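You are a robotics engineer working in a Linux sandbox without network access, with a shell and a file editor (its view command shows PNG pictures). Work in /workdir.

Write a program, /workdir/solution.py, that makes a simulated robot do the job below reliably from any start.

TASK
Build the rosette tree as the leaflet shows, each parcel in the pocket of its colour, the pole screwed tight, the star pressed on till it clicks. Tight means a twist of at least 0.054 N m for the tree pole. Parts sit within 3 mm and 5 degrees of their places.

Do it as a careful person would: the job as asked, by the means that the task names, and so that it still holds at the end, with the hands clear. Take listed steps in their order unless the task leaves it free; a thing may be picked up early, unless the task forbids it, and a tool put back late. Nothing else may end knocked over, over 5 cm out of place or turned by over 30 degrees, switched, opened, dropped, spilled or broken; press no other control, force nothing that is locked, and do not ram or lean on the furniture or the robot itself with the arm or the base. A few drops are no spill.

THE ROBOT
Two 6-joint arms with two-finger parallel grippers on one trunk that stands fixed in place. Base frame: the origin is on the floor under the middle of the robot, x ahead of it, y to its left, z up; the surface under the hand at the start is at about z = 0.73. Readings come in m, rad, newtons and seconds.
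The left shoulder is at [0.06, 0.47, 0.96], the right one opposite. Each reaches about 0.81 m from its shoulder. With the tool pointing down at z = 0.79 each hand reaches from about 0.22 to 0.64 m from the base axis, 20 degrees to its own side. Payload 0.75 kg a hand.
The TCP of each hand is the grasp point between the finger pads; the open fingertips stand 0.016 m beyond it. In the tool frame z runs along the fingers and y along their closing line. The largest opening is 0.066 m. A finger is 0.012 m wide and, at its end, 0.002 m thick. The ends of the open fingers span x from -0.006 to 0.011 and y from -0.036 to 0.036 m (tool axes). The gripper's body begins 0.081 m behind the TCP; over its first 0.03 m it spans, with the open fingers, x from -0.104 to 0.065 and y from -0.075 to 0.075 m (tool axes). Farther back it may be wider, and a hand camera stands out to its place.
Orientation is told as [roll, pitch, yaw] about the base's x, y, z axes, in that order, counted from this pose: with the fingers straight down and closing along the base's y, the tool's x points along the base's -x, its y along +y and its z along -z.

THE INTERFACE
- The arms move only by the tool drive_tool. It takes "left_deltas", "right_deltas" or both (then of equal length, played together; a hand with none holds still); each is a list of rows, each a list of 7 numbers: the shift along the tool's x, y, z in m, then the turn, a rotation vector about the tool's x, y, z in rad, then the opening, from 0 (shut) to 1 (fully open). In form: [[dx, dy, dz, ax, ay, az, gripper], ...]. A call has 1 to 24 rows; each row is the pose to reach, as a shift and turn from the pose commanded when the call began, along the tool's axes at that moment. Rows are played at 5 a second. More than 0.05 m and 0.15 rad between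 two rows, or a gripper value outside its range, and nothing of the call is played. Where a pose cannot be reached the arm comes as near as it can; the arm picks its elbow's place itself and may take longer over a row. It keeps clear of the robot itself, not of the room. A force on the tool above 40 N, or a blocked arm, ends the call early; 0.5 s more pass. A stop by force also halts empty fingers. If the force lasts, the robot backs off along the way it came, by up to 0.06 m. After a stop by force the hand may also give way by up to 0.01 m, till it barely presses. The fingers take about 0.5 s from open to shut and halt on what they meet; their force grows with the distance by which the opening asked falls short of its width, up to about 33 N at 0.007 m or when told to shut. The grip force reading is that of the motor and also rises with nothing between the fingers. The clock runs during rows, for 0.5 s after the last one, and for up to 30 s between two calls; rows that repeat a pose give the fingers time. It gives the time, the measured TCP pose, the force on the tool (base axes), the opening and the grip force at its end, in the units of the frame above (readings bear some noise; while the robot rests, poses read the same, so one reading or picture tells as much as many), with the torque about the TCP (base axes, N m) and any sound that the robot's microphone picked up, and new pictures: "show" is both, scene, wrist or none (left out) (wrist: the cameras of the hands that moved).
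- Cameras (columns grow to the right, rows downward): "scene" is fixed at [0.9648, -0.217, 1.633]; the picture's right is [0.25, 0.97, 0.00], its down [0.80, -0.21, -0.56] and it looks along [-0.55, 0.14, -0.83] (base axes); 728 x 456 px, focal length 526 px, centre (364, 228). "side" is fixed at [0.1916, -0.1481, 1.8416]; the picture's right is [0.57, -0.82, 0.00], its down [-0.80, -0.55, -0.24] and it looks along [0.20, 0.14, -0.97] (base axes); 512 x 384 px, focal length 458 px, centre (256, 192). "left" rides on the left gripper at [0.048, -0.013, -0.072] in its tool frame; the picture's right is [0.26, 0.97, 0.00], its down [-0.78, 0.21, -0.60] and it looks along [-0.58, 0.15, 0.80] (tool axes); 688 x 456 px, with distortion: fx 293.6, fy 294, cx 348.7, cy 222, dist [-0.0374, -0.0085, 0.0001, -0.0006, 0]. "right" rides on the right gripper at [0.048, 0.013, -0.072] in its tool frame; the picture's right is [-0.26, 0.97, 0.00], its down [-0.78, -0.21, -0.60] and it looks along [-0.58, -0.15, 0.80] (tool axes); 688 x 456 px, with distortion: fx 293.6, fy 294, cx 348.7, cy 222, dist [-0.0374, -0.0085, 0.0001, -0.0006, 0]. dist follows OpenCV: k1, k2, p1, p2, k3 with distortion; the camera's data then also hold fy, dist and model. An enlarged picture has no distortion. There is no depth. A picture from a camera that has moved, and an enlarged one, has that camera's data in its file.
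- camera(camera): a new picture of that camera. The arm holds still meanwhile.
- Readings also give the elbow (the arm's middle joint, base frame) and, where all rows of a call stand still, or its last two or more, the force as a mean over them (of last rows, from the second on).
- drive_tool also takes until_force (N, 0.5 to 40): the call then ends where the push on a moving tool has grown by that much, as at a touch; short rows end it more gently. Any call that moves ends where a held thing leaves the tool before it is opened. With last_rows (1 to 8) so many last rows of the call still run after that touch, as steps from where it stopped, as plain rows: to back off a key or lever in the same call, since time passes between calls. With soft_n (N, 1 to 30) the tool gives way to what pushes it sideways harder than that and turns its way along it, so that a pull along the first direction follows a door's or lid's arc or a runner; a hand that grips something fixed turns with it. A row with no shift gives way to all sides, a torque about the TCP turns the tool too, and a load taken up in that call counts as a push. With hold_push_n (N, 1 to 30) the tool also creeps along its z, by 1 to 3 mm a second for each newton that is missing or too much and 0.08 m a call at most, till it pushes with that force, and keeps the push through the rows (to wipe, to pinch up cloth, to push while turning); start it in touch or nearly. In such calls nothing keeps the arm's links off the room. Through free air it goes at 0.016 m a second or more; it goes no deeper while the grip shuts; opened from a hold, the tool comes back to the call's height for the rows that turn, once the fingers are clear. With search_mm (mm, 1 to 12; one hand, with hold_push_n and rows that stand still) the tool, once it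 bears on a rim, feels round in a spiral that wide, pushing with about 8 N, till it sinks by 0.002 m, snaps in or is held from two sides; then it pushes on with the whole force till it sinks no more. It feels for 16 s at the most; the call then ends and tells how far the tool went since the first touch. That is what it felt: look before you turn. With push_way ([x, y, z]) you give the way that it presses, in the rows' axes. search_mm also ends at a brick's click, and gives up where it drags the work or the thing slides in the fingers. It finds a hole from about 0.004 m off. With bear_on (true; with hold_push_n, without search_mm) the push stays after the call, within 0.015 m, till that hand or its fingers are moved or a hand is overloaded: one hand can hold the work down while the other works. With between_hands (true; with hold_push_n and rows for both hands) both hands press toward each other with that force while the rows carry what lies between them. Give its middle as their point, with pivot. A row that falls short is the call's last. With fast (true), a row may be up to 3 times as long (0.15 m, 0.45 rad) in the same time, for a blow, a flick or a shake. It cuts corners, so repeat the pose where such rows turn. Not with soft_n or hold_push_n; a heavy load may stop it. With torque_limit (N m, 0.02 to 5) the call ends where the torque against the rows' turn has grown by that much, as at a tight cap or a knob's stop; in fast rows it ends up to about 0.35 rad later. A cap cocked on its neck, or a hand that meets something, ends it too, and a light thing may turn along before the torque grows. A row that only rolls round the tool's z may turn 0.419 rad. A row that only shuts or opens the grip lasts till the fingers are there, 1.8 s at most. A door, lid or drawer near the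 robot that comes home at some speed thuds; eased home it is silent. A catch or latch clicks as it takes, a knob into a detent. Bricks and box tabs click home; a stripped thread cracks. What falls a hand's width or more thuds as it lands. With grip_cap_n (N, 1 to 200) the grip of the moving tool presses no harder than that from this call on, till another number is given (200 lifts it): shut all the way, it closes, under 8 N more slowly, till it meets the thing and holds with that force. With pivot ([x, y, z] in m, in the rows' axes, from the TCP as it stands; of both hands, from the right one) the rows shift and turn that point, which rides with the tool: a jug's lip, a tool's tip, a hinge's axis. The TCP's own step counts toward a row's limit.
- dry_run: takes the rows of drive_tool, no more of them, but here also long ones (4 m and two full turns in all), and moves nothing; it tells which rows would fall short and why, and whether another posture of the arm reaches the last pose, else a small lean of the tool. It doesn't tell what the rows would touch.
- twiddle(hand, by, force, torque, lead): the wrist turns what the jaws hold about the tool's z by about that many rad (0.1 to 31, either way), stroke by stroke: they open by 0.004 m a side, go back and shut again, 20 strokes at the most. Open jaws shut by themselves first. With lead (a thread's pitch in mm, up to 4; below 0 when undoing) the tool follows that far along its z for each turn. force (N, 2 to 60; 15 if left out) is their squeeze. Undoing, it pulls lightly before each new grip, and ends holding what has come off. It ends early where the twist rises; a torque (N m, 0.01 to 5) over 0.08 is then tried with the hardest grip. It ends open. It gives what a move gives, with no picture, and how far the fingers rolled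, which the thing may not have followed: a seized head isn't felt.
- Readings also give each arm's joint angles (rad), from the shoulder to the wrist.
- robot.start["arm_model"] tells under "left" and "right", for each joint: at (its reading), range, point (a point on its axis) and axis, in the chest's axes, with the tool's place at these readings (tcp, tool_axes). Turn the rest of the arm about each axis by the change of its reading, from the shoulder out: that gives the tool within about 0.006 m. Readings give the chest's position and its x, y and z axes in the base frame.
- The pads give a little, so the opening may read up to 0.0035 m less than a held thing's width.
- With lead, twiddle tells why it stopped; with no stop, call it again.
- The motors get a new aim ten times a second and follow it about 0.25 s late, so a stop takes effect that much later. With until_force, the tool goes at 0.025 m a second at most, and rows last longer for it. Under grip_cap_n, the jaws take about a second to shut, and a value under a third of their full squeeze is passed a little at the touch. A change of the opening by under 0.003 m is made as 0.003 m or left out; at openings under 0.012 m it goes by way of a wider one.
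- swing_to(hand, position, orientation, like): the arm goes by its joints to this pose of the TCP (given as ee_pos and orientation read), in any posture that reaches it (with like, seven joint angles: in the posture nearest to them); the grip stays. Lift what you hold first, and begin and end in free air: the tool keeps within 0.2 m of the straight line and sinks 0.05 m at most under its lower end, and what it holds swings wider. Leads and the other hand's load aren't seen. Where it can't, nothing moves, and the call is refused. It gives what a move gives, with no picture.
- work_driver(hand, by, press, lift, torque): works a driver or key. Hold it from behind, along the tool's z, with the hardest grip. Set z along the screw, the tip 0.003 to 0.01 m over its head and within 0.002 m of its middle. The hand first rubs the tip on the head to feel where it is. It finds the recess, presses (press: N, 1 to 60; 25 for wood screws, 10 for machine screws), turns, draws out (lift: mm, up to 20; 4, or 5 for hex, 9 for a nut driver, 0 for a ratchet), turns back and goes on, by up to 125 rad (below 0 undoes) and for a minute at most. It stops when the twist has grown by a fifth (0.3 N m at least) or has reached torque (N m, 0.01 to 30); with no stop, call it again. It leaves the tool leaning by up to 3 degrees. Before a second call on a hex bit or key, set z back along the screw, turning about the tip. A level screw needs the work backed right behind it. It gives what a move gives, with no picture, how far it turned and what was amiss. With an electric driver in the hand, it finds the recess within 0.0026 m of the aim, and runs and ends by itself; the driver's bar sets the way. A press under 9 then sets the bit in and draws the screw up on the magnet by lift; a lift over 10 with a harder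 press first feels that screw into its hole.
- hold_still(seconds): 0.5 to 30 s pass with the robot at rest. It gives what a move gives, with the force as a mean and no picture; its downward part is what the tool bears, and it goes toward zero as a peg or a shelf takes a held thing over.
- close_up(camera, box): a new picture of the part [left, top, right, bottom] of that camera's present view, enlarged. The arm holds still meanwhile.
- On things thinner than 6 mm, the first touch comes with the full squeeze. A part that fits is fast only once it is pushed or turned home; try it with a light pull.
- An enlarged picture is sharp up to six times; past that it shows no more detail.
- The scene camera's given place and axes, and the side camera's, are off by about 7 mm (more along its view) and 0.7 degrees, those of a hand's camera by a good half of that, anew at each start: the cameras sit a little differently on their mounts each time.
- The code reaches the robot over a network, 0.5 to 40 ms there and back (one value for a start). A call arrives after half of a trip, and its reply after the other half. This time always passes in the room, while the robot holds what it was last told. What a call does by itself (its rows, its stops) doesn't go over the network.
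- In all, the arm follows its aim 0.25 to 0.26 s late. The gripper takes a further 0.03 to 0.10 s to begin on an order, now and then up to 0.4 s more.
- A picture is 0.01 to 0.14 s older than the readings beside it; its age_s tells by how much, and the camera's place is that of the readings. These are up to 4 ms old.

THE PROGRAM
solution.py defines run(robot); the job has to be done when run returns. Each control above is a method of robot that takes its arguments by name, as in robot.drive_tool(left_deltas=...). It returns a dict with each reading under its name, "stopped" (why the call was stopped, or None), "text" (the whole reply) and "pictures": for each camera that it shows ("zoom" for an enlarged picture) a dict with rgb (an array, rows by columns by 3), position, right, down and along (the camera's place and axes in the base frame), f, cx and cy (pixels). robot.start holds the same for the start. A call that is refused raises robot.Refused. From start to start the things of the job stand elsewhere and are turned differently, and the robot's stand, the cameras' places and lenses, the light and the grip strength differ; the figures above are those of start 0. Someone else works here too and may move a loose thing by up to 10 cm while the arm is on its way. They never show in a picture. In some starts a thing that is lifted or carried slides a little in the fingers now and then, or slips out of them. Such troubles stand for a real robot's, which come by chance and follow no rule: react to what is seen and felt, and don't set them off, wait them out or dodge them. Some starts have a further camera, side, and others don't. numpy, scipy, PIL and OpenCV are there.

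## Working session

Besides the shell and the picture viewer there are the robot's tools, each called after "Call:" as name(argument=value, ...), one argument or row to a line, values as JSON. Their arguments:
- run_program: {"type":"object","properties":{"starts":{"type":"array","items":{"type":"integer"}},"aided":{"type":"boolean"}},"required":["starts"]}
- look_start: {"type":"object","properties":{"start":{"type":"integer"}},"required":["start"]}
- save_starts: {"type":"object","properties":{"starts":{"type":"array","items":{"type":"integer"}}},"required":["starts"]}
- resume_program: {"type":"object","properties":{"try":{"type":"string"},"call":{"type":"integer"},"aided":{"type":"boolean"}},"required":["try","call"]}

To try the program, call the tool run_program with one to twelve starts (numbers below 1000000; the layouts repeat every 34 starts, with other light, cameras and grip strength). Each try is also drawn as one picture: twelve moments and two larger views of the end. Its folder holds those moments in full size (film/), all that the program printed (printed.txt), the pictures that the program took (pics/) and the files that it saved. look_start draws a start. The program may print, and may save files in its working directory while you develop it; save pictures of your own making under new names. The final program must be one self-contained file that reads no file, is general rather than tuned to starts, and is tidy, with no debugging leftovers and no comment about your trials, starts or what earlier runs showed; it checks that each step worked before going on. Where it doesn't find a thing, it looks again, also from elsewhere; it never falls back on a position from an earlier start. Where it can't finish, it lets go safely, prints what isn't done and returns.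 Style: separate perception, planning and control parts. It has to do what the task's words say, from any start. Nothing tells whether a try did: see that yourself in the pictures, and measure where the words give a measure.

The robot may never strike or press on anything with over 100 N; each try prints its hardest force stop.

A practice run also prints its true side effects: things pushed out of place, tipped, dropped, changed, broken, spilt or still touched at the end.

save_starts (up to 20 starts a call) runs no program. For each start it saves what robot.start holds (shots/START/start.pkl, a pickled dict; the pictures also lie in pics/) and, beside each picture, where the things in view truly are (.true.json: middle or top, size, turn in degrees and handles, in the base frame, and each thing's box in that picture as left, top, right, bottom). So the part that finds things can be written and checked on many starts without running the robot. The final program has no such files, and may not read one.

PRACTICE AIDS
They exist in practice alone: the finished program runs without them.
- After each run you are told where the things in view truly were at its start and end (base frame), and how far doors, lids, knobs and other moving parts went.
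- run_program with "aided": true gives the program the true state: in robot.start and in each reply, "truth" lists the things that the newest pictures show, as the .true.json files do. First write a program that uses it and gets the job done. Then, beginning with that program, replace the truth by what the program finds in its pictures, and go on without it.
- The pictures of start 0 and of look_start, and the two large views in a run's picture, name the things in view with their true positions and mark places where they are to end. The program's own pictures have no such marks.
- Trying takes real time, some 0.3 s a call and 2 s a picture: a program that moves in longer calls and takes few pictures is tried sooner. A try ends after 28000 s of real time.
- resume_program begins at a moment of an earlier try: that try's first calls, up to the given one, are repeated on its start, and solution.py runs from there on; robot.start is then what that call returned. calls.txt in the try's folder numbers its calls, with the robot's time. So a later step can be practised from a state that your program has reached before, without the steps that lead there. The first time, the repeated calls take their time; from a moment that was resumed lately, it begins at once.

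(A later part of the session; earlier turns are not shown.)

```bash
cd /workdir && cat src/65_build.py
```

```text
# =============================================================================================
# Control: building the tree
# =============================================================================================

class Builder(Crew):
    """Puts the parts in their places.

    attempts:   how often the held part may still be brought to its seat before it is taken anew
    brought:    the part that was last brought to its seat and is not yet known to be there
    unfastened: the pole or the star that is set on but not yet fast, with its run
    rescues:    how many parts may still be shifted ahead of time
    reseatings: how often the star may still be taken off again to be set straight
    """

    SETBACKS, STEPS, ATTEMPTS = 16, 240, 5

    def __init__(self, robot):
        super().__init__(robot)
        self.attempts, self.brought, self.unfastened, self.rescues, self.reseatings = 0, None, None, 4, 2

    # ----- checks

    def check_base(self, view, screens):
        scene = self.scene
        fit = gauge(BASE, [view], scene.base, [0.002] * 3 + [0.004, 0.004, 0.02], 0.007, scene.others() + screens)
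        if fit.support < 0.35:
            raise Trouble("the base is not where it was seen")
        scene.move_base(fit.pose)

    def check_seated(self, part, views, seat):
        """Counts a part as placed if pictures show it in its seat."""
        part.pose, part.spread = seat, [0.002, 0.002, 0.002, 0.05, 0.05, 0.1]
        self.check_lying(part, views, 0.006)
        tilted = part.kind == "parcel" and angle_between(part.pose.R[:, 2], seat.R[:, 2]) > 0.08
        if tilted or abs(part.pose.p[2] - seat.p[2]) > (0.004 if part.kind == "parcel" else 0.0065):
            part.pose = part.pose if part.kind == "parcel" else None
            raise Trouble(f"the {part.name} does not sit in its place")
        part.pose, part.placed, self.brought = Pose(seat.R, self.scene.seat(part).p), True, None

    def inspect(self, part, pose):
        """Close pictures from two sides of where a part may be, by whichever arm can take them."""
        middle, screens = pose.apply(part.solid.middle), self.scene.others(part)
        for arm in self.arms.values():
            with contextlib.suppress(Trouble):
                self.park(arm.mate)
                arm.grip(FULL_OPENING)
                room, tools = self.planner.room(arm), poses_facing(arm, middle)
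                stops = vantages(arm, room, tools, None, [(part.solid, pose)], screens)
                return self.watch(arm, stops, middle, part.sight + 0.012)
        raise Trouble("no arm finds a place to look from")

    def post_watcher(self, run, tools, targets, screens=()):
        """The two postures, the lower one last, in which the free hand sees some targets and is clear of a run."""
        watcher = run.arm.mate
        watcher.grip(FULL_OPENING)
        room = self.planner.room(watcher, [shape for q in run.joints for shape in arm_blocks(run.arm, q)])
        screens = [*self.scene.others(self.scene.pole), *run.arm.hand, *screens]
        stops = vantages(watcher, room, tools, None, targets, screens)
        return sorted(stops, key=lambda q: -watcher.links.forward(q).p[2])

    def adopt(self, arm, seen):
        """Takes over the held part's tilt as the other hand saw it; gives the shift from that hand's world to this."""
        held = arm.pose @ arm.hold
        held = held.turned(seen.R @ held.R.T, arm.pose.apply(PADS))
        arm.hold = arm.pose.inverse() @ held
        return held.apply(arm.part.tip) - seen.apply(arm.part.tip)

    # ----- the parcels

    def seat_parcel(self, arm, run):
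        """Measures the parcel against its pocket and lowers it in."""
        scene, part = self.scene, arm.part
        pocket = scene.base.inverse() @ run.poses[3] @ arm.hold

        def tool(height):
            return scene.base @ pocket.shifted((POCKET_DEPTH + height) * UP) @ arm.hold.inverse()

        def check_upright():
            if angle_between((arm.pose @ arm.hold).R[:, 2], UP) > 0.1:
                raise Trouble(f"the {part.name} has tipped in the hand")

        self.travel(arm, run.joints[0])
        self.check_held(arm)
        check_upright()
        arm.line(tool(0.007), pace=0.6)
        self.check_base(self.check_held(arm, 0.045), [(part.solid, arm.pose @ arm.hold)])
        tip = arm.hold.apply(part.tip)
        arm.home_in(tool(0.002), tip)
        for height in (-0.0005, -0.003, -0.006):
            arm.edge_to(tool(height), tip, scene.base.p[2])
        self.check_held(arm)
        if (scene.base.inverse() @ arm.pose @ arm.hold).apply(part.tip)[2] > -0.0035:
            raise Trouble(f"the {part.name} does not go into its pocket")
        view = self.let_go(arm, run.opening, run.poses[-1].p - run.poses[-2].p)
        self.check_seated(part, [view], scene.base @ pocket)

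    # ----- the pole

    def watch_foot(self, run):
        """Has the free hand look at the pole's foot from two sides and stay there; gives the pictures."""
        base, watcher = self.scene.base, run.arm.mate
        stops = self.post_watcher(run, poses_facing(watcher, base.p + 0.01 * UP), [(POLE_HEEL, base)])
        return self.watch(watcher, stops, base.p + 0.02 * UP, 0.05)

    def check_hanging_pole(self, arm, run):
        """Has the free hand measure the held pole against the base."""
        scene, foot = self.scene, Pose(None, -POLE_LENGTH * UP)
        arm.relax()
        views = self.watch_foot(run)
        held = arm.pose @ arm.hold
        views = [anchored_on_base(view, scene, [(POLE, held)]) for view in views]
        screens = [*scene.others(), (BASE, scene.base)]
        fit = gauge_crosswise(POLE_FOOT, views, held @ foot, [0.004] * 3 + [0.05, 0.05, 0.001], 0.012, screens)
        if fit.support < 0.5:
            raise Trouble("the pole's foot is not in sight")
        shift = self.adopt(arm, fit.pose @ foot.inverse())
        arm.hold = arm.pose.inverse() @ (arm.pose @ arm.hold).shifted(-shift[2] * UP)
        scene.move_base(scene.base.shifted(shift * [1, 1, 0]))

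    def pole_gap(self, watcher):
        """How high the foot of the pole stands over the base."""
        scene = self.scene
        view = anchored_on_base(watcher.look(scene.base.p + 0.02 * UP, 0.05), scene)
        return gauge_gap(view, scene.base, scene.others(scene.pole) + view.screens)

    def seat_pole(self, arm, run):
        """Sets the pole's stud into the base while the other hand watches, and screws it tight."""
        scene, pole = self.scene, arm.part
        upright = scene.base.inverse() @ run.poses[1] @ arm.hold

        def tool(gap):
            return scene.base @ upright.shifted(gap * UP) @ arm.hold.inverse()

        self.travel(arm, run.joints[0])
        with contextlib.suppress(Askew):
            self.check_held(arm)
        arm.line(tool(STUD_LENGTH + 0.012), pace=0.6)
        self.check_hanging_pole(arm, run)
        tip = arm.hold.apply(pole.tip)
        arm.line(tool(STUD_LENGTH + 0.007), pace=0.6)
        arm.home_in(tool(STUD_LENGTH + 0.002), tip, tolerance=0.0005)
        for depth in (0.0005, 0.0025, 0.0045):
            arm.edge_to(tool(STUD_LENGTH - depth), tip, scene.base.p[2])
        with contextlib.suppress(Trouble):
            self.check_hanging_pole(arm, run)
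        x, y, z = (scene.base.inverse() @ arm.pose @ arm.hold).apply(pole.tip)
        if z > -0.0017 or math.hypot(x, y) > 0.004:
            raise Trouble("the pole's stud does not go into the base")
        run.poses[1] = tool(0)
        pole.pose, arm.part, self.unfastened = scene.seat(pole), None, (pole, run)
        self.screw(arm, run)

    def screw(self, arm, run):
        """Turns the pole stroke by stroke until it is down and has been turned well beyond that; then tightens it."""
        scene, pole = self.scene, self.scene.pole
        angle = (len(run.poses) - 2) * 2 * np.pi / pole.turns
        grasp, gap, turned_when_down = scene.base.inverse() @ run.poses[1], np.inf, 0.0

        def turn(goal, sink=0.0):
            """Takes the hand round the pole, to an angle from where the strokes begin."""
            start = arm.pose
            by = goal - rot_log(start.R @ (scene.base @ grasp).R.T)[2]
            shares = np.linspace(0, 1, int(abs(by) / 0.12) + 2)[1:]
            arm.through([start.turned(rot_z(by * share), scene.base.p).shifted(-UP * sink * share) for share in shares])

        for _ in range(int(50 / angle)):
            if arm.opening:
                arm.home_in(scene.base @ grasp, lead=0 * UP, tolerance=0.001)
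                arm.grip(0, rows=5, grip_cap_n=pole.squeeze if gap > 0.0015 else HARDEST_GRIP)
            if arm.width < pole.slimmest:
                pole.pose = self.unfastened = None
                raise Missing("the pole does not stand in the base")
            turn(-angle, 0.001)
            arm.relax()
            arm.grip(run.opening)
            gap = self.pole_gap(arm.mate)
            turned_when_down += angle * (gap < 0.0006)
            if gap < 0.0006 and turned_when_down > 9:
                arm.line(backed_off(arm.pose), pace=0.6)
                return self.tighten()
            turn(0)
        raise Trouble("the pole does not screw down")

    def reach_round_pole(self, run):
        """Brings a hand's open fingers round the standing pole; gives the pole's top as that hand sees it."""
        arm, top = run.arm, self.scene.pole.pose
        arm.grip(run.opening)
        self.travel(arm, run.joints[0])
        view = arm.look(run.poses[1].apply(PADS), 0.05)
        fit = gauge(POLE, [view], top, [0.004, 0.004, 0.0005] + [0.001] * 3, 0.012, arm.mate.hand)
        if fit.support < 0.5:
            raise Trouble("the pole is not where it was seen")
        tool = run.poses[1].shifted(fit.pose.p - top.p)
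        arm.line(tool, pace=0.6)
        arm.home_in(tool, lead=0 * UP, tolerance=0.001)
        return fit.pose.p

    def tighten(self):
        """Turns the pole until the pads of both hands slip, where both can reach it; that doubles one hand's twist."""
        pole, runs = self.scene.pole, self.planner.twin_stroke()
        if runs:
            for arm in self.arms.values():
                self.park(arm)
            centres = {run.arm: self.reach_round_pole(run) for run in runs}
            for arm in centres:
                arm.grip(0, rows=6, grip_cap_n=HARDEST_GRIP)
            arm.turn_with_mate(centres, -min(run.poses[1].gap(run.poses[-2])[1] for run in runs))
            twist = PAD_FRICTION * pole.radius * sum(arm.squeeze for arm in centres if arm.width > pole.slimmest)
            for run in runs:
                run.arm.grip(run.opening)
            for arm in centres:
                arm.line(backed_off(arm.pose), pace=0.6)
            if twist < SAFE_TWIST:
                raise Trouble("the hands have no firm hold of the pole")
        pole.placed, self.unfastened = True, None

    # ----- what goes onto the pole

    def gauge_from_aside(self, arm, views):
        """The pose of the held part in pictures of the other hand."""
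        part = arm.part
        pose, support = gauge_shown(part, views, arm.pose @ arm.hold, arm.hand, arm.width, self.scene.others(part))
        if support < 0.45:
            raise Askew(f"the {part.name} does not sit well in the hand")
        return pose

    def watch_entry(self, arm, run):
        """Has the free hand measure the held part against the pole's top and stay there.

        Gives the top's pose as the holding arm has to take it, and a means to see the part again from there.
        """
        scene, part, top, watcher = self.scene, arm.part, self.scene.pole.pose, arm.mate
        held, tall = arm.pose @ arm.hold, part.solid.quads[..., 2].max() - part.tip[2]
        middle, radius = top.p + tall / 2 * UP, max(0.04 + tall / 2, part.radius)
        shown, screens = (part.gripped(arm.width, 0), held), [*scene.others(scene.pole), (part.solid, held)]
        tools = poses_facing(watcher, held.apply(part.tip), (1.1, 1.22, 1.34))
        stops = self.post_watcher(run, tools, [(POLE_TOP, top), shown], [shown])
        stops.sort(key=lambda q: abs(unit(watcher.links.forward(q).p - top.p) @ arm.pose.R[:, 1]))
        views = self.watch(watcher, stops, middle + 0.012 * UP, radius)
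        changes = [bearings(view, POLE_TOP, top, 0.4, screens) for view in views]
        views = [view.moved(change) for view, change in zip(views, changes)]
        shift = self.adopt(arm, self.gauge_from_aside(arm, views))
        return top.shifted(shift), lambda: watcher.look(middle - 0.018 * UP, radius).moved(changes[-1].shifted(shift))

    def enter(self, arm, axes, top, look):
        """Works the held part, with some axes, onto the pole's top; each step is checked in a picture from `look`."""
        part, depth, most = arm.part, -0.002, np.array([0.0015, 0.0015, 0.004])

        def tool(depth):
            return Pose(axes, top.apply(-depth * UP - part.tip)) @ arm.hold.inverse()

        arm.line(tool(-0.009), pace=0.6)
        arm.home_in(tool(depth), arm.hold.apply(part.tip))
        for _ in range(16):
            for stride in part.strides:
                arm.edge_to(tool(depth + stride), arm.hold.apply(part.tip), top.p[2])
            arm.relax()
            view, held, pads = look(), arm.pose @ arm.hold, arm.pose.apply(PADS)
            seen, across = self.gauge_from_aside(arm, [view]), sight_axes(view, top.p)[1:]
            slip = across.T @ across @ ((seen @ held.inverse()).apply(pads) - pads)
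            arm.hold = arm.pose.inverse() @ held.shifted(np.clip(slip, -most, most))
            x, y, z = top.inverse().apply((arm.pose @ arm.hold).apply(part.tip))
            depth, off, tilt = max(-z, -0.002), math.hypot(x, y), angle_between(seen.R[:, 2], top.R[:, 2])
            if tilt > 0.35 or off > 0.005:
                break
            if depth > part.entered and tilt < 0.16:
                return
            if off > 0.0008:
                arm.edge_to(tool(depth), arm.hold.apply(part.tip), top.p[2])
        raise Trouble(f"the {part.name} does not go onto the pole")

    def thread(self, arm, run):
        """Sets the held part on the pole's top while the other hand watches, and guides it down to its seat."""
        scene, part, axes = self.scene, arm.part, (run.poses[3] @ arm.hold).R
        arm.sounds.clear()
        hover = Pose(axes, scene.pole.pose.apply(0.028 * UP - part.tip))
        self.travel(arm, arm.links.inverse(hover @ arm.hold.inverse(), run.joints[0]))
        with contextlib.suppress(Askew):
            self.check_held(arm)
        top, look = self.watch_entry(arm, run)
        if angle_between((arm.pose @ arm.hold).R[:, 2], top.R[:, 2]) > 0.16:
            raise Trouble(f"the {part.name} has tipped in the hand")
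        self.enter(arm, axes, top, look)
        seat = Pose(axes, scene.seat(part).p + top.p - scene.pole.pose.p)
        arm.line(seat.shifted(0.0025 * UP) @ arm.hold.inverse(), pace=0.5)
        view = self.let_go(arm, run.opening, run.poses[-1].p - run.poses[-2].p)
        if part.kind != "star":
            return self.check_seated(part, [view], seat)
        part.pose, part.spread = seat.shifted(0.004 * UP), [0.002, 0.002, 0.004, 0.05, 0.05, 0.1]
        self.park(arm.mate)
        self.press_star(part, run)

    def check_star(self, arm, star):
        """Measures the star on the pole. One that sits askew counts as a loose part that is to be taken again."""
        self.check_lying(star, [arm.look(star.pose.p + 0.02 * UP, star.sight)], 0.008)
        turns = [rot_log(star.pose.R @ seat.R.T) for seat in star.alike(self.scene.seat(star))]
        if self.reseatings and np.abs(turns * np.array([0.6, 0.6, 1])).max(1).min() > 0.065:
            self.reseatings -= 1
            raise Trouble("the star sits askew on the pole")

    def press_star(self, star, run):
        """Bears on the star's shoulders, harder and harder, until it clicks."""
        def clicked():
            return any("snap" in sound or "click" in sound for sound in arm.sounds)

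        arm, start, self.unfastened = run.arm, run.arm.pose, None
        if not clicked():
            self.check_star(arm, star)
        self.unfastened = star, run
        pads = [0.0105 * np.sign(-start.R[2, 0]), 0.001, 0.004]
        tool = Pose(start.R, star.pose.apply(0.0365 * UP) - start.R @ pads)
        arm.line(start.shifted(0.04 * UP), pace=0.6)
        arm.grip(0.022)
        arm.line(tool.shifted(0.02 * UP), pace=0.6)
        arm.home_in(tool.shifted(0.002 * UP), lead=0.006 * UP)
        arm.nudge(tool.shifted(-0.001 * UP), floor=np.inf)
        rest = arm.motor
        for force in range(2, 42, 2):
            if clicked() or arm.force[2] > 34:
                break
            arm.press(rest, force)
        arm.relax()
        arm.line(arm.pose.shifted(0.025 * UP), pace=0.6)
        arm.line(backed_off(arm.pose), pace=0.6)
        if not clicked():
            raise Trouble("the star has not clicked")
        star.placed, self.unfastened, self.brought = True, None, None

    # ----- the job

    def run_errand(self, errand):
        self.attempts = 0
        self.take(errand.part, errand.take)
        if errand.spot:
            return self.put_down(self.holder, errand.spot)
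        self.attempts = self.ATTEMPTS * (2 if errand.part.kind == "pole" else 1)

    def deliver(self, arm):
        """Brings the held part to its seat."""
        part, self.attempts = arm.part, self.attempts - 1
        self.park(arm.mate)
        run = self.planner.put(arm, part, self.taken.grasp.firm, arm.hold)
        if not run:
            self.attempts = 0
            raise Trouble(f"the {part.name} cannot be brought on as it is held")
        self.brought = part
        {"parcel": self.seat_parcel, "pole": self.seat_pole}.get(part.kind, self.thread)(arm, run)

    def fasten(self, part, run):
        """Goes back to the pole or the star that is not fast yet."""
        arm = run.arm
        self.park(arm.mate)
        arm.grip(run.opening)
        tool = backed_off(run.poses[1]) if part.kind == "pole" else run.poses[-1]
        self.travel(arm, arm.links.inverse(tool, run.joints[1]))
        if part.kind == "star":
            return self.press_star(part, run)
        self.watch_foot(run)
        arm.line(run.poses[1], pace=0.6)
        self.screw(arm, run)

    def seek_on_tree(self, part):
        """Looks whether a part that was brought has got to its seat after all, or has stuck on the pole's top."""
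        scene = self.scene
        if part.kind not in ("pole", "star"):
            with contextlib.suppress(Trouble):
                seat = scene.seat(part)
                self.check_seated(part, self.inspect(part, seat), seat)
        if scene.pole.placed and not part.pose:
            with contextlib.suppress(Trouble):
                pose, spread = scene.cocked_poses(part)[0]
                views = self.inspect(part, pose)
                part.pose, part.spread = pose, spread
                self.check_lying(part, views, 0.006)

    def recover(self):
        """Gets the hands clear, and free unless they may try again; then seeks what is not known to be somewhere."""
        scene = self.scene
        for arm in self.arms.values():
            self.get_clear(arm)
        if self.holder and self.attempts:
            return
        if self.holder:
            self.brought = None
            self.put_down(self.holder)
        if self.brought and not self.brought.pose:
            self.seek_on_tree(self.brought)
        if not all(part.pose for part in scene.parts):
            self.survey([part for part in scene.loose() if not self.unfastened or part is not self.unfastened[0]])
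            self.rescues = max(self.rescues, 1)

    def step(self):
        """Does the next thing that has to be done."""
        scene = self.scene
        if not scene.base:
            self.first_survey()
            if not all(part.pose for part in scene.parts):
                raise Missing("not all parts have been found")
        elif self.unfastened:
            self.fasten(*self.unfastened)
        elif self.holder:
            self.deliver(self.holder)
        elif self.rescues:
            errand = self.planner.rescue()
            self.rescues = self.rescues - 1 if errand else 0
            if errand:
                self.run_errand(errand)
        elif errand := self.planner.next_errand():
            self.run_errand(errand)
        else:
            for part in scene.due():
                part.pose = None
            raise Missing(f"there is no way to bring the {part.name}")

    def build(self):
        """Works until all is placed or one part has met too many setbacks; gives the last trouble, if any is left."""
        trouble, setbacks = None, collections.Counter()
        for _ in range(self.STEPS):
            left = len(self.scene.loose())
            if not left or setbacks[left] > self.SETBACKS:
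                break
            for arm in self.arms.values() if not setbacks[left] else ():
                arm.visits, arm.tries = [], []
            try:
                if trouble and self.scene.base:
                    self.recover()
                else:
                    self.step()
                trouble = None
            except (Trouble, ValueError, IndexError, cv2.error) as new:
                print(f"Setback: {new}.")
                trouble = new
                setbacks[left] += 1
        return trouble

    def finish(self):
        """Lays down what is still held and takes both hands away."""
        for arm in self.arms.values() if self.scene.base else ():
            with contextlib.suppress(Trouble):
                self.get_clear(arm)
                if arm.part:
                    self.put_down(arm)
            with contextlib.suppress(Trouble):
                self.park(arm)


def run(robot):
    builder = Builder(robot)
    trouble = builder.build()
    builder.finish()
    left = [part.name for part in builder.scene.loose()]
    print(f"Not done ({trouble}); not in place: {', '.join(left)}" if left else "The tree is built.")
```

```bash
cd /workdir && cat src/47_gauge.py src/15_shapes.py && cat tmp/cs.py tmp/gm.py tmp/d3.py
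```

```text
# =============================================================================================
# Perception: measuring things from close by
# =============================================================================================

def sight_axes(view, point):
    """The line of sight to a point, and the level and the rising direction square to it."""
    ray = unit(point - view.pose.p)
    side = unit(np.cross(UP, ray))
    return np.array([ray, side, np.cross(ray, side)])


def gauge(solid, views, pose, spread, reach, screens=()):
    """Fits a solid to close views, seeking it across the first line of sight and then along it."""
    ray, side, rise = sight_axes(views[0], pose.apply(solid.middle))
    steep = ray[2] < -0.35
    axes = np.array([side, np.cross(side, UP) if steep else rise])
    fits = [Fit(solid, views, pose, spread, screens=screens).refine()]
    for radii in ([reach], [0.003], [reach, 0.004]):
        fit = Fit(solid, views[:1], pose, spread, screens=screens)
        for radius in radii:
            fit.search(radius, radius / 8, axes).refine()
        if len(views) > 1:
            fit = Fit(solid, views, fit.pose, spread, screens=screens)
            fit.search(0.006, 0.0007, np.array([ray, side])).refine()
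        fits.append(fit)
    return max(fits, key=lambda fit: fit.support - 0.15 * (pose.gap(fit.pose)[0] / reach) ** 2)


def gauge_lying(part, views, rivals, reach, screens):
    """Fits a part where it is believed to lie, and tries some rival poses if that is not convincing."""
    fit = gauge(part.solid, views, part.pose, part.spread, reach, screens)
    if fit.support > part.sure + 0.2:
        return fit
    rival = best_fit(part.solid, views, rivals, 1.4 * reach, screens)
    return clearly_better(fit, gauge(part.solid, views, rival.pose, rival.spread, 0.004, screens), 0.06)


def tinted_share(part, fit, casts):
    """The share of a fitted part's surface that has its colour, in the view in which that is least."""
    points, normals = part.solid.scatter(400, np.random.default_rng(0))
    points, shares = fit.pose.apply(points + 0.0003 * normals), []
    for view, screens in zip(fit.views, fit.screens):
        pixels = view.project(points)[in_sight(view, points, [*screens, (part.solid, fit.pose)])]
        if len(pixels) >= 10:
            colours = Colours(np.log(sample(view.blurred(1), pixels[None]) + 6.0) - casts[view.side])
            shares.append(colours.hue(part.colour).mean())
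    return min(shares, default=0)


def bearings(view, solid, pose, least, screens):
    """How a view has to be moved to agree with a solid whose pose is taken as known."""
    fit = gauge(solid, [view], pose, [0.004] * 3 + [0.012] * 3, 0.014, screens)
    if fit.support < 0.6:
        shifts = np.mgrid[-8:9:2, -4:5:2].reshape(2, -1).T @ sight_axes(view, pose.p)[1:] / 1000
        rivals = [Fit(solid, [view], pose.shifted(shift), fit.spread, screens=screens).refine() for shift in shifts]
        fit = clearly_better(fit, max(rivals, key=lambda rival: rival.support), 0.06)
    if fit.support < least:
        raise Trouble("the watching hand does not find its bearings")
    return pose @ fit.pose.inverse()


def anchored_on_base(view, scene, screens=()):
    """A view corrected by the base, so that views from far apart agree."""
    return view.moved(bearings(view, BASE, scene.base, 0.5, [*scene.others(), *screens]))


def meeting(fits, pose, point):
    """From fits to one view each: the way from a solid's point to where the lines of sight meet, and their misses."""
    guess = pose.apply(point)
    shifts = [fit.pose.apply(point) - guess for fit in fits]
    across = [axes[1:].T @ axes[1:] for axes in (sight_axes(fit.views[0], fit.pose.apply(point)) for fit in fits)]
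    weights = [fit.support ** 2 * plane for fit, plane in zip(fits, across)]
    pull = sum(weight @ shift for weight, shift in zip(weights, shifts))
    met = np.linalg.solve(sum(weights) + 0.005 * np.eye(3), pull)
    return met, [plane @ (met - shift) for plane, shift in zip(across, shifts)]


def gauge_crosswise(solid, views, pose, spread, reach, screens):
    """Fits a solid to each view alone, lets the lines of sight to it meet, and then fits it to all."""
    shift, misses = meeting([gauge(solid, [view], pose, spread, reach, screens) for view in views], pose, solid.middle)
    views = [view.moved(Pose(None, np.clip(miss, -0.0015, 0.0015))) for view, miss in zip(views, misses)]
    return Fit(solid, views, pose.shifted(shift), spread, screens=screens).refine()


def gauge_pivoting(attempt, pose, tool, shifts, free=True):
    """Fits a thing between the fingers, `free` to have tipped; `attempt` makes a fit from a pose and its spread."""
    closing, pads = tool.R[:, 1], tool.apply(PADS)
    spread = np.zeros((6, 6))
    spread[:3, :3], spread[3:, 3:] = shifts, free * (0.1 ** 2 * np.outer(closing, closing) + 0.03 ** 2 * np.eye(3))
    fit = attempt(pose, spread + 1e-8 * np.eye(6))
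    if fit.support > 0.7 or not free:
        return fit
    rivals = [attempt(pose.turned(rot_exp(angle * closing), pads), fit.spread)
              for angle in (-0.6, -0.4, -0.2, -0.1, 0.1, 0.2, 0.4, 0.6)]
    return clearly_better(fit, max(rivals, key=lambda rival: rival.support), 0.12)


def gauge_held(part, view, pose, screens):
    """Fits a part in the hand whose camera took the view. It may have slid, but hardly come nearer."""
    ray, side, _ = sight_axes(view, view.tool.p)
    shifts = 0.003 ** 2 * np.outer(UP, UP) + 0.0007 ** 2 * (np.eye(3) - np.outer(ray, ray))

    def attempt(start, spread):
        fit = Fit(part.gripped(view.width), [view], start, spread, screens=screens)
        return fit.search(0.005, 0.0006, np.array([side, UP])).refine()
    return gauge_pivoting(attempt, pose, view.tool, shifts, part.shows_tilt)


def gauge_rim(rosette, view, pose, tool, width, screens):
    """Fits a rosette in the other hand to one view, however it is turned, tipped and squashed."""
    closing, axes, spread = tool.R[:, 1], sight_axes(view, pose.p), [0.005] * 3 + [0.04] * 3
    solids, turns = [rosette.gripped(width, k / 8) for k in range(8)], np.outer(np.arange(-2, 3) * 0.04, closing)

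    def attempt(angle):
        start = pose.turned(rot_exp(angle * closing), tool.apply(PADS))
        fits = [Fit(solid, [view], start.shifted(depth * axes[0]), spread, 0.002, screens)
                for solid in solids for depth in (-0.005, 0, 0.005)]
        return best_refined([fit.search(0.009, 0.0015, axes[1:], turns) for fit in fits], 6)
    fit = attempt(0)
    if fit.support < 0.65:
        fit = clearly_better(fit, max(map(attempt, (-0.4, -0.2, 0.2, 0.4)), key=lambda rival: rival.support), 0.08)
    fits = [Fit(fit.solid.squashed(factor), [view], fit.pose, spread, screens=screens)
            for factor in np.linspace(0.94, 1.06, 5)]
    return max((fit.refine((0.003, 0.002)).refine() for fit in fits), key=lambda fit: fit.support)


def gauge_shown(part, views, pose, hand, width, screens):
    """The pose of a part in the other hand, which hides some of it wherever the two are, and the support for it."""
    def attempt(start, spread):
        whole = part.solid.joined((shape, start.inverse() @ place) for shape, place in hand)
        return gauge_crosswise(whole, views, start, spread, 0.008, screens)

    tool = hand[0][1]
    if part.kind != "rosette":
        tilted = gauge_pivoting(attempt, pose, tool, 0.004 ** 2 * np.eye(3)).pose
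        fit = attempt(pose.turned(tilted.R @ pose.R.T, tool.apply(PADS)), [0.004] * 3 + [0.003] * 3)
        return fit.pose, fit.support
    fits = [gauge_rim(part, view, pose, tool, width, [*screens, *hand]) for view in views]
    turn = np.mean([rot_log(fit.pose.R @ pose.R.T) for fit in fits], axis=0)
    shift, _ = meeting(fits, pose, part.tip)
    return pose.turned(rot_exp(turn), pose.apply(part.tip)).shifted(shift), min(fit.support for fit in fits)


def gauge_gap(view, base, screens):
    """How high the pole's foot stands over the base: the uppermost edge that crosses the pole's front."""
    _, side, _ = sight_axes(view, base.p)
    angles = np.linspace(-0.9, 0.9, 25)[:, None]
    arc = base.p + 0.005 * (np.cos(angles) * np.cross(UP, side) + np.sin(angles) * side)
    arc = arc[in_sight(view, arc - 0.001 * UP, screens)]
    if len(arc) < 5:
        raise Trouble("the pole's foot is hidden")
    heights = np.arange(-0.001, 0.009, 0.0001)
    colours = np.log(sample(view.blurred(1), view.project(arc + heights[:, None, None] * base.R[:, 2])) + 6).mean(1)
    edges = np.linalg.norm(colours[4:] - colours[:-4], axis=1)
    return heights[2:-2][edges > 0.12].max(initial=0.0) - 0.0002
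# =============================================================================================
# The shapes of the parts and of the hand
# =============================================================================================

class Solid:
    """A surface of quadrilaterals that knows which of its edges a camera sees.

    Each loft is a stack of closed rings, listed so that the outside is on the right when one
    walks along the rings' own way (counter-clockwise) with the next ring overhead. It comes with
    one material per band; bands whose material is None only hide other things.
    """

    def __init__(self, *lofts):
        self.lofts, quads, materials, edges, sides = lofts, [], [], [], []
        for rings, bands in lofts:
            count, first = rings.shape[1], len(quads)
            for k, j in itertools.product(range(len(bands)), range(count)):
                here, after = first + k * count + j, (j + 1) % count
                quads.append([rings[k, j], rings[k, after], rings[k + 1, after], rings[k + 1, j]])
                materials.append(bands[k])
                edges.append([rings[k, after], rings[k + 1, after]])
                sides.append([here, here - j + after])
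                if k:
                    edges.append([rings[k, j], rings[k, after]])
                    sides.append([here, here - count])
        self.quads = np.array(quads)
        self.normals = unit(np.cross(self.quads[:, 2] - self.quads[:, 0], self.quads[:, 3] - self.quads[:, 1]))
        drawn = np.array([m is not None for m in materials])[np.array(sides)].all(1)
        self.edges, self.sides = np.array(edges)[drawn], np.array(sides)[drawn]
        self.sharp = (self.normals[self.sides[:, 0]] * self.normals[self.sides[:, 1]]).sum(1) < 0.8

    @property
    def middle(self):
        return self.edges.mean((0, 1))

    def joined(self, others):
        """This solid together with others, each given with its pose in this one's frame."""
        lofts = [(pose.apply(rings), bands) for other, pose in others for rings, bands in other.lofts]
        return Solid(*self.lofts, *lofts)

    def squashed(self, factor):
        """This solid made narrower along y."""
        return Solid(*((rings * [1, factor, 1], bands) for rings, bands in self.lofts))

    def cloud(self, spacing):
        """Points all over the surface, about `spacing` apart."""
        points = []
        for a, b, c, d in self.quads:
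            u, v = (np.linspace(0, 1, int(np.linalg.norm(spans, axis=1).max() / spacing) + 2)[:, None]
                    for spans in ([b - a, c - d], [d - a, c - b]))
            points.append(((a + u * (b - a)) * (1 - v[:, None]) + (d + u * (c - d)) * v[:, None]).reshape(-1, 3))
        points = np.concatenate(points)
        return points[np.unique(np.round(points / spacing / 0.7), axis=0, return_index=True)[1]]

    def scatter(self, count, rng):
        """Random points of the surface, and the normals there."""
        a, b, c, d = np.moveaxis(self.quads, 1, 0)
        areas = np.linalg.norm(np.cross(c - a, d - b), axis=1)
        which, (u, v) = rng.choice(len(areas), count, p=areas / areas.sum()), rng.random((2, count, 1))
        a, b, c, d = np.moveaxis(self.quads[which], 1, 0)
        return (a + u * (b - a)) * (1 - v) + (d + u * (c - d)) * v, self.normals[which]

    def facing(self, eye):
        return ((eye - self.quads[:, 0]) * self.normals).sum(1) > 0

    def hides(self, points, eye):
        """Which points lie behind this solid, seen from `eye`."""
        front = self.facing(eye)
        quads, normals, rays = self.quads[front] - eye, self.normals[front], points - eye
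        walls = np.cross(np.roll(quads, -1, axis=1), quads)
        within = (rays @ walls.reshape(-1, 3).T).reshape(len(points), len(quads), 4).min(2) >= -1e-14
        return (within & (rays @ normals.T < (quads[:, 0] * normals).sum(1) - 1.5e-4)).any(1)

    def outline(self, eye, spacing):
        """Points and directions along the creases and contours that are seen from `eye`."""
        front = self.facing(eye)[self.sides].sum(1)
        edges = self.edges[(front == 1) | (self.sharp & (front == 2))]
        spans = edges[:, 1] - edges[:, 0]
        ends = np.cumsum(np.linalg.norm(spans, axis=1))
        places = np.arange(spacing / 2, ends[-1], spacing)
        which = np.searchsorted(ends, places)
        along = unit(spans[which])
        points = edges[which, 1] - along * (ends[which] - places)[:, None]
        seen = ~self.hides(points, eye)
        return points[seen], along[seen]


def ring(xy, z):
    return np.c_[xy, np.full(len(xy), z)]


def lathe(profile, bands, count=24):
    """A loft round the z axis through (radius, height) points in millimetres, from the foot up."""
    angles = np.arange(count) * 2 * np.pi / count
    circle = np.c_[np.cos(angles), np.sin(angles)] * 2 / (1 + math.cos(np.pi / count))
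    return np.array([ring(r * circle, z) for r, z in profile]) / 1000, bands


def prism(polygon, profile, bands, centre=(0, 0)):
    """A loft of a polygon through (scale, height) points, in millimetres."""
    return np.array([ring(scale * np.array(polygon) + centre, z) for scale, z in profile]) / 1000, bands


SQUARE = [(0.5, -0.5), (0.5, 0.5), (-0.5, 0.5), (-0.5, -0.5)]
CROSS = [rot_z(k * np.pi / 2)[:2, :2] @ corner
         for k in range(4) for corner in [(13.1, -2.05), (13.1, 2.05), (2.05, 2.05)]]
BORE = [(6.5, 0), (5.55, -0.95)]
POCKETS = [(colour, np.array([0.036 * x, 0.036 * y, -0.008]))
           for colour, x, y in [("blue", 1, 1), ("blue", -1, -1), ("red", 1, -1), ("red", -1, 1)]]
BASE_HEIGHT, POCKET_DEPTH, POLE_LENGTH, STUD_LENGTH = 0.022, 0.008, 0.230, 0.0065

# Each part's frame lies in the middle of its top; the star's at the mouth of its socket.
BEAD = Solid(lathe([(5.55, -9.05), (6.5, -10), (8.8, -10), (10.1, -8.5), (10.8, -6.7), (11, -5), (10.8, -3.3),
                    (10.1, -1.5), (8.8, 0)] + BORE + [(5.55, -9.05)], ["bore"] + ["red"] * 8 + ["bore"] * 2))
TRUNK = Solid(lathe([(0, -50), (13, -50), (13, -0.2), (12.8, 0)] + BORE + [(5.55, -49)], ["brown"] * 4 + ["bore"] * 2))
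POLE = Solid(lathe([(0, -236.5), (3, -236.5), (3, -230), (5, -230), (5, -1.8), (3.2, 0), (0, 0)],
                   ["steel"] * 2 + ["wood"] * 4))
POLE_TOP = Solid(lathe([(5, -30), (5, -1.8), (3.2, 0), (0, 0)], ["wood"] * 3))
POLE_FOOT = Solid(lathe([(0, -6.5), (3, -6.5), (3, 0), (5, 0), (5, 60)], ["steel"] * 2 + ["wood"] * 2))
POLE_ENDS = Solid(lathe([(0, -236.5), (3, -236.5), (3, -230), (5, -230), (5, -220), (5, -10), (5, -1.8), (3.2, 0),
                         (0, 0)], ["steel"] * 2 + ["wood"] * 2 + [None] + ["wood"] * 3))
POLE_HEEL = Solid(lathe([(0, 0), (5, 0), (5, 5)], ["wood"] * 2))
PARCEL = Solid(prism(SQUARE, [(0, -24), (23, -24), (26, -22.45), (26, 0), (0, 0)], ["paper"] * 4),
               prism(CROSS, [(1, -21.5), (1, 0.2), (0, 0.2)], ["ribbon"] * 2))
POST = Solid(lathe([(0, -9), (4, -9), (4, 0), (0, 0)], ["wood"] * 3))
LEAFLET = Solid(prism([(0, -215), (4, -215), (4, 215), (0, 215)], [(1, 0), (1, 330), (0.9, 331)], ["paper"] * 2))


def base_solid(size=120, pocket=27, hole=3.5):
    lofts = [prism(SQUARE, [(size, -8), (size, 0), (size - 1, 0)], ["brown"] * 2),
             lathe([(8, 0), (hole, 0), (hole, -8)], ["brown", "bore"])]
    for colour, floor in POCKETS:
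        rings, bands = prism(SQUARE, [(size / 2, 0), (pocket, 0), (pocket, -8), (0, -8)],
                             ["brown", "brown", colour], 1000 * floor[:2])
        rings[0, :, :2] += np.sign(floor[:2]) * size / 4000 - floor[:2]
        lofts.append((rings, bands))
    return Solid(*lofts)


BASE = base_solid()


def rosette_solid(radius, foot):
    """The hub in the hull of the pleats, which only hides things."""
    hull = [(0, -15), (radius, -foot), (radius, 5.4 - foot), (11.1, -11.7)]
    return Solid(lathe(hull + [(11, -11.6), (11, 0)] + BORE + [(5.55, -14)], [None] * 4 + ["wood"] * 2 + ["bore"] * 2))


def pleated_solid(radius, foot, count, phase):
    """The hub and the zigzag rim of a rosette whose pleats are turned by some share of a pleat."""
    rim = [(radius - 0.2, -foot - 0.1), (radius, -foot), (radius - 0.2, 0.1 - foot)]
    rings, bands = lathe([(10.5, -15.1), *rim, (10.5, -14.9)], [None, "card", "card", None], 2 * count)
    rings[:, ::2, 2] += np.array([3.3, 5.5, 5.5, 5.5, 3.3])[:, None] / 1000
    hub = lathe([(5.55, -15), (11, -15), (11, 0)] + BORE + [(5.55, -15)], [None] + ["wood"] * 2 + ["bore"] * 2)
    return Solid((rings @ rot_z(2 * np.pi * phase / count).T, bands), hub)


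def star_solid():
    angles = np.pi / 2 + np.arange(10) * np.pi / 5
    points = np.c_[np.cos(angles), np.sin(angles)] * np.tile([25, 12.3], 5)[:, None]
    rings, bands = prism(points, [(0, -4), (1, -4), (1, 4), (0, 4)], ["glitter"] * 3, (0, 27))
    socket = lathe([(5.3, 10), (5.3, 1), (6.3, 0), (9.7, 0), (9.7, 16), (0, 16)], ["bore"] * 2 + ["gold"] * 3)
    return Solid((rings[..., [2, 0, 1]], bands), socket)


STAR = star_solid()
PADS = np.array([0.004, 0.0, 0.012])


@functools.lru_cache(64)
def fingers(width):
    """Both fingers at an opening, in the tool's frame."""
    sections = [(-72, -20, 20, 7.5, 29), (-52, -29, 28, 6.8, 28), (-34, -22.5, 17, 5.0, 25), (16.3, -1.6, 8.3, 0, 1.6)]
    rings = np.array([ring([(x1, y0), (x1, y1), (x0, y1), (x0, y0)], z) for z, x0, x1, y0, y1 in sections])
    rings = np.r_[rings, rings[-1:] * 0 + rings[-1].mean(0)] / 1000 + [0, width / 2, 0]
    return Solid(*[(side + [0, 0.001, 0], [None] * 4) for side in (rings, rings[:, ::-1] * [1, -1, 1])])


def slab(outline, y0, y1):
    """A part of the hand: an outline in the tool's x and z, drawn out along y."""
    rings, bands = prism(outline, [(0, y0), (1, y0), (1, y1), (0, y1)], [None] * 3, np.zeros(2))
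    rings[[0, -1], :, :2] = rings[1, :, :2].mean(0)
    return rings[..., [0, 2, 1]], bands


def hand_body(side):
    """The fingers' rail, the motor and wrist, the hand's camera, and the bracket opposite."""
    camera = 13 if side == "right" else -13
    return Solid(slab([(-35, -72), (30, -72), (30, -102), (-35, -102)], -75, 75),
                 slab([(-35, -102), (35, -102), (35, -225), (-35, -225)], -40, 40),
                 slab([(43, -71), (65, -71), (65, -93), (30, -105), (30, -90)], camera - 14, camera + 14),
                 slab([(-35, -95), (-95, -88), (-104, -93), (-113, -115), (-80, -135), (-35, -125)], -35, 35))
exec(open('tmp/d3.py').read())
import copy
PARTS={p.name:p for p in Scene().parts}
def shares(part,fit,pose,casts):
    out=[]
    for k in range(len(fit.views)):
        f=copy.copy(fit); f.pose=pose; f.views=fit.views[k:k+1]; f.screens=fit.screens[k:k+1]; out.append(_ts(part,f,casts))
    return np.array(out)
rows=[]
for r in sys.argv[1:]:
    b=state(r); G=gauges(r)
    for k,g in G.items():
        if g['f']!='gauge_lying' or 'rosette' not in g['name']: continue
        name=g['name'].split()[-1].replace('_',' '); part=PARTS[name]; f=g['fit']
        if f.support<part.sure: continue
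        a,c=shares(part,f,f.pose,b.casts),shares(part,f,f.pose@Pose(rot_y(np.pi),[0,0,-0.015]),b.casts)
        if a.min()>part.tinted: rows.append((r,k,name,f.support,a,c,f.pose.p))
pickle.dump(rows,open('tmp/cf_%s.pkl'%sys.argv[1],'wb'))
exec(open('tmp/gv.py').read())
# usage: gm.py cols size run:k,k,k ...
ims=[]
for a in sys.argv[3:]:
    r,ks=a.split(':'); G=gauges(r)
    for k in ks.split(','):
        full=k.endswith('f'); k=int(k.rstrip('f')); f=G[k]['fit']
        for j in range(len(f.views)): ims.append(thumb(f,j,r[-2:]+' '+G[k]['name'].replace('check_','')+' %.2f'%f.support,int(sys.argv[2]),not full))
grid(ims,int(sys.argv[1]))
exec(open('tmp/gv.py').read())
def state(r,c=None):
    fs=sorted(glob.glob(rundir(r)+'/state_*.pkl'),key=lambda f:int(f.split('_')[-1][:-4]))
    return pickle.load(open(fs[0] if c is None else rundir(r)+f'/state_{c}.pkl','rb'))[0]
def refind(r,c,verbose=()):
    b=state(r); V=pickle.load(open(rundir(r)+f'/survey_{c}.pkl','rb'))
    for v in V: v.screens=[(fingers(v.width),v.tool)]
    S=Scene(); S.leaflet,S.mat,S.base=b.scene.leaflet,b.scene.mat,b.scene.base
    F=Finder(S,V,b.casts,0); F.tried=[]
    bf=globals()['best_fit']
    def spy(solid,views,guesses,*a,**k):
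        f=bf(solid,views,guesses,*a,**k); part=sys._getframe(1).f_locals.get('part')
        if part: F.tried.append((part.name,f,guesses[0][0].p))
        return f
    globals()['best_fit']=spy
    try: F.find_parts(S.parts)
    finally: globals()['best_fit']=bf
    return S,F
def topimg(T):
    l=T.light; im=np.dstack([l+T.tint.imag-(T.tint.real+T.tint.imag)/3,l-(T.tint.real+T.tint.imag)/3,l+T.tint.real-(T.tint.real+T.tint.imag)/3])
    return np.clip(170*np.exp(0.7*im),0,255).astype(np.uint8)
if sys.argv[0].endswith('d3.py'):
    ims=[]
    for a in sys.argv[1:]:
        r,c=a.split('@'); S,F=refind(r,c)
        print(a,'missing',[p.name for p in S.parts if not p.pose]); print('  ',' '.join('%s%s:%.2f%s'%(n.split()[0][:3],n.split()[-1][:2],f.support,'' if f.support>0.5 else '@'+mm(f.pose.p)) for n,f,_ in F.tried))
        for p in S.parts:
            if not p.pose:
                L,least=F.likeness(p); print('  peaks',p.name,[(mm(xy),round(float(L[tuple(TopView.cell(xy))]),2)) for _,xy in F.peaks(L,0.05,4)],least)
        ims.append(topimg(F.low)[50:560,100:1130])
    cv2.imwrite('tmp/a.png',np.vstack(ims))
```

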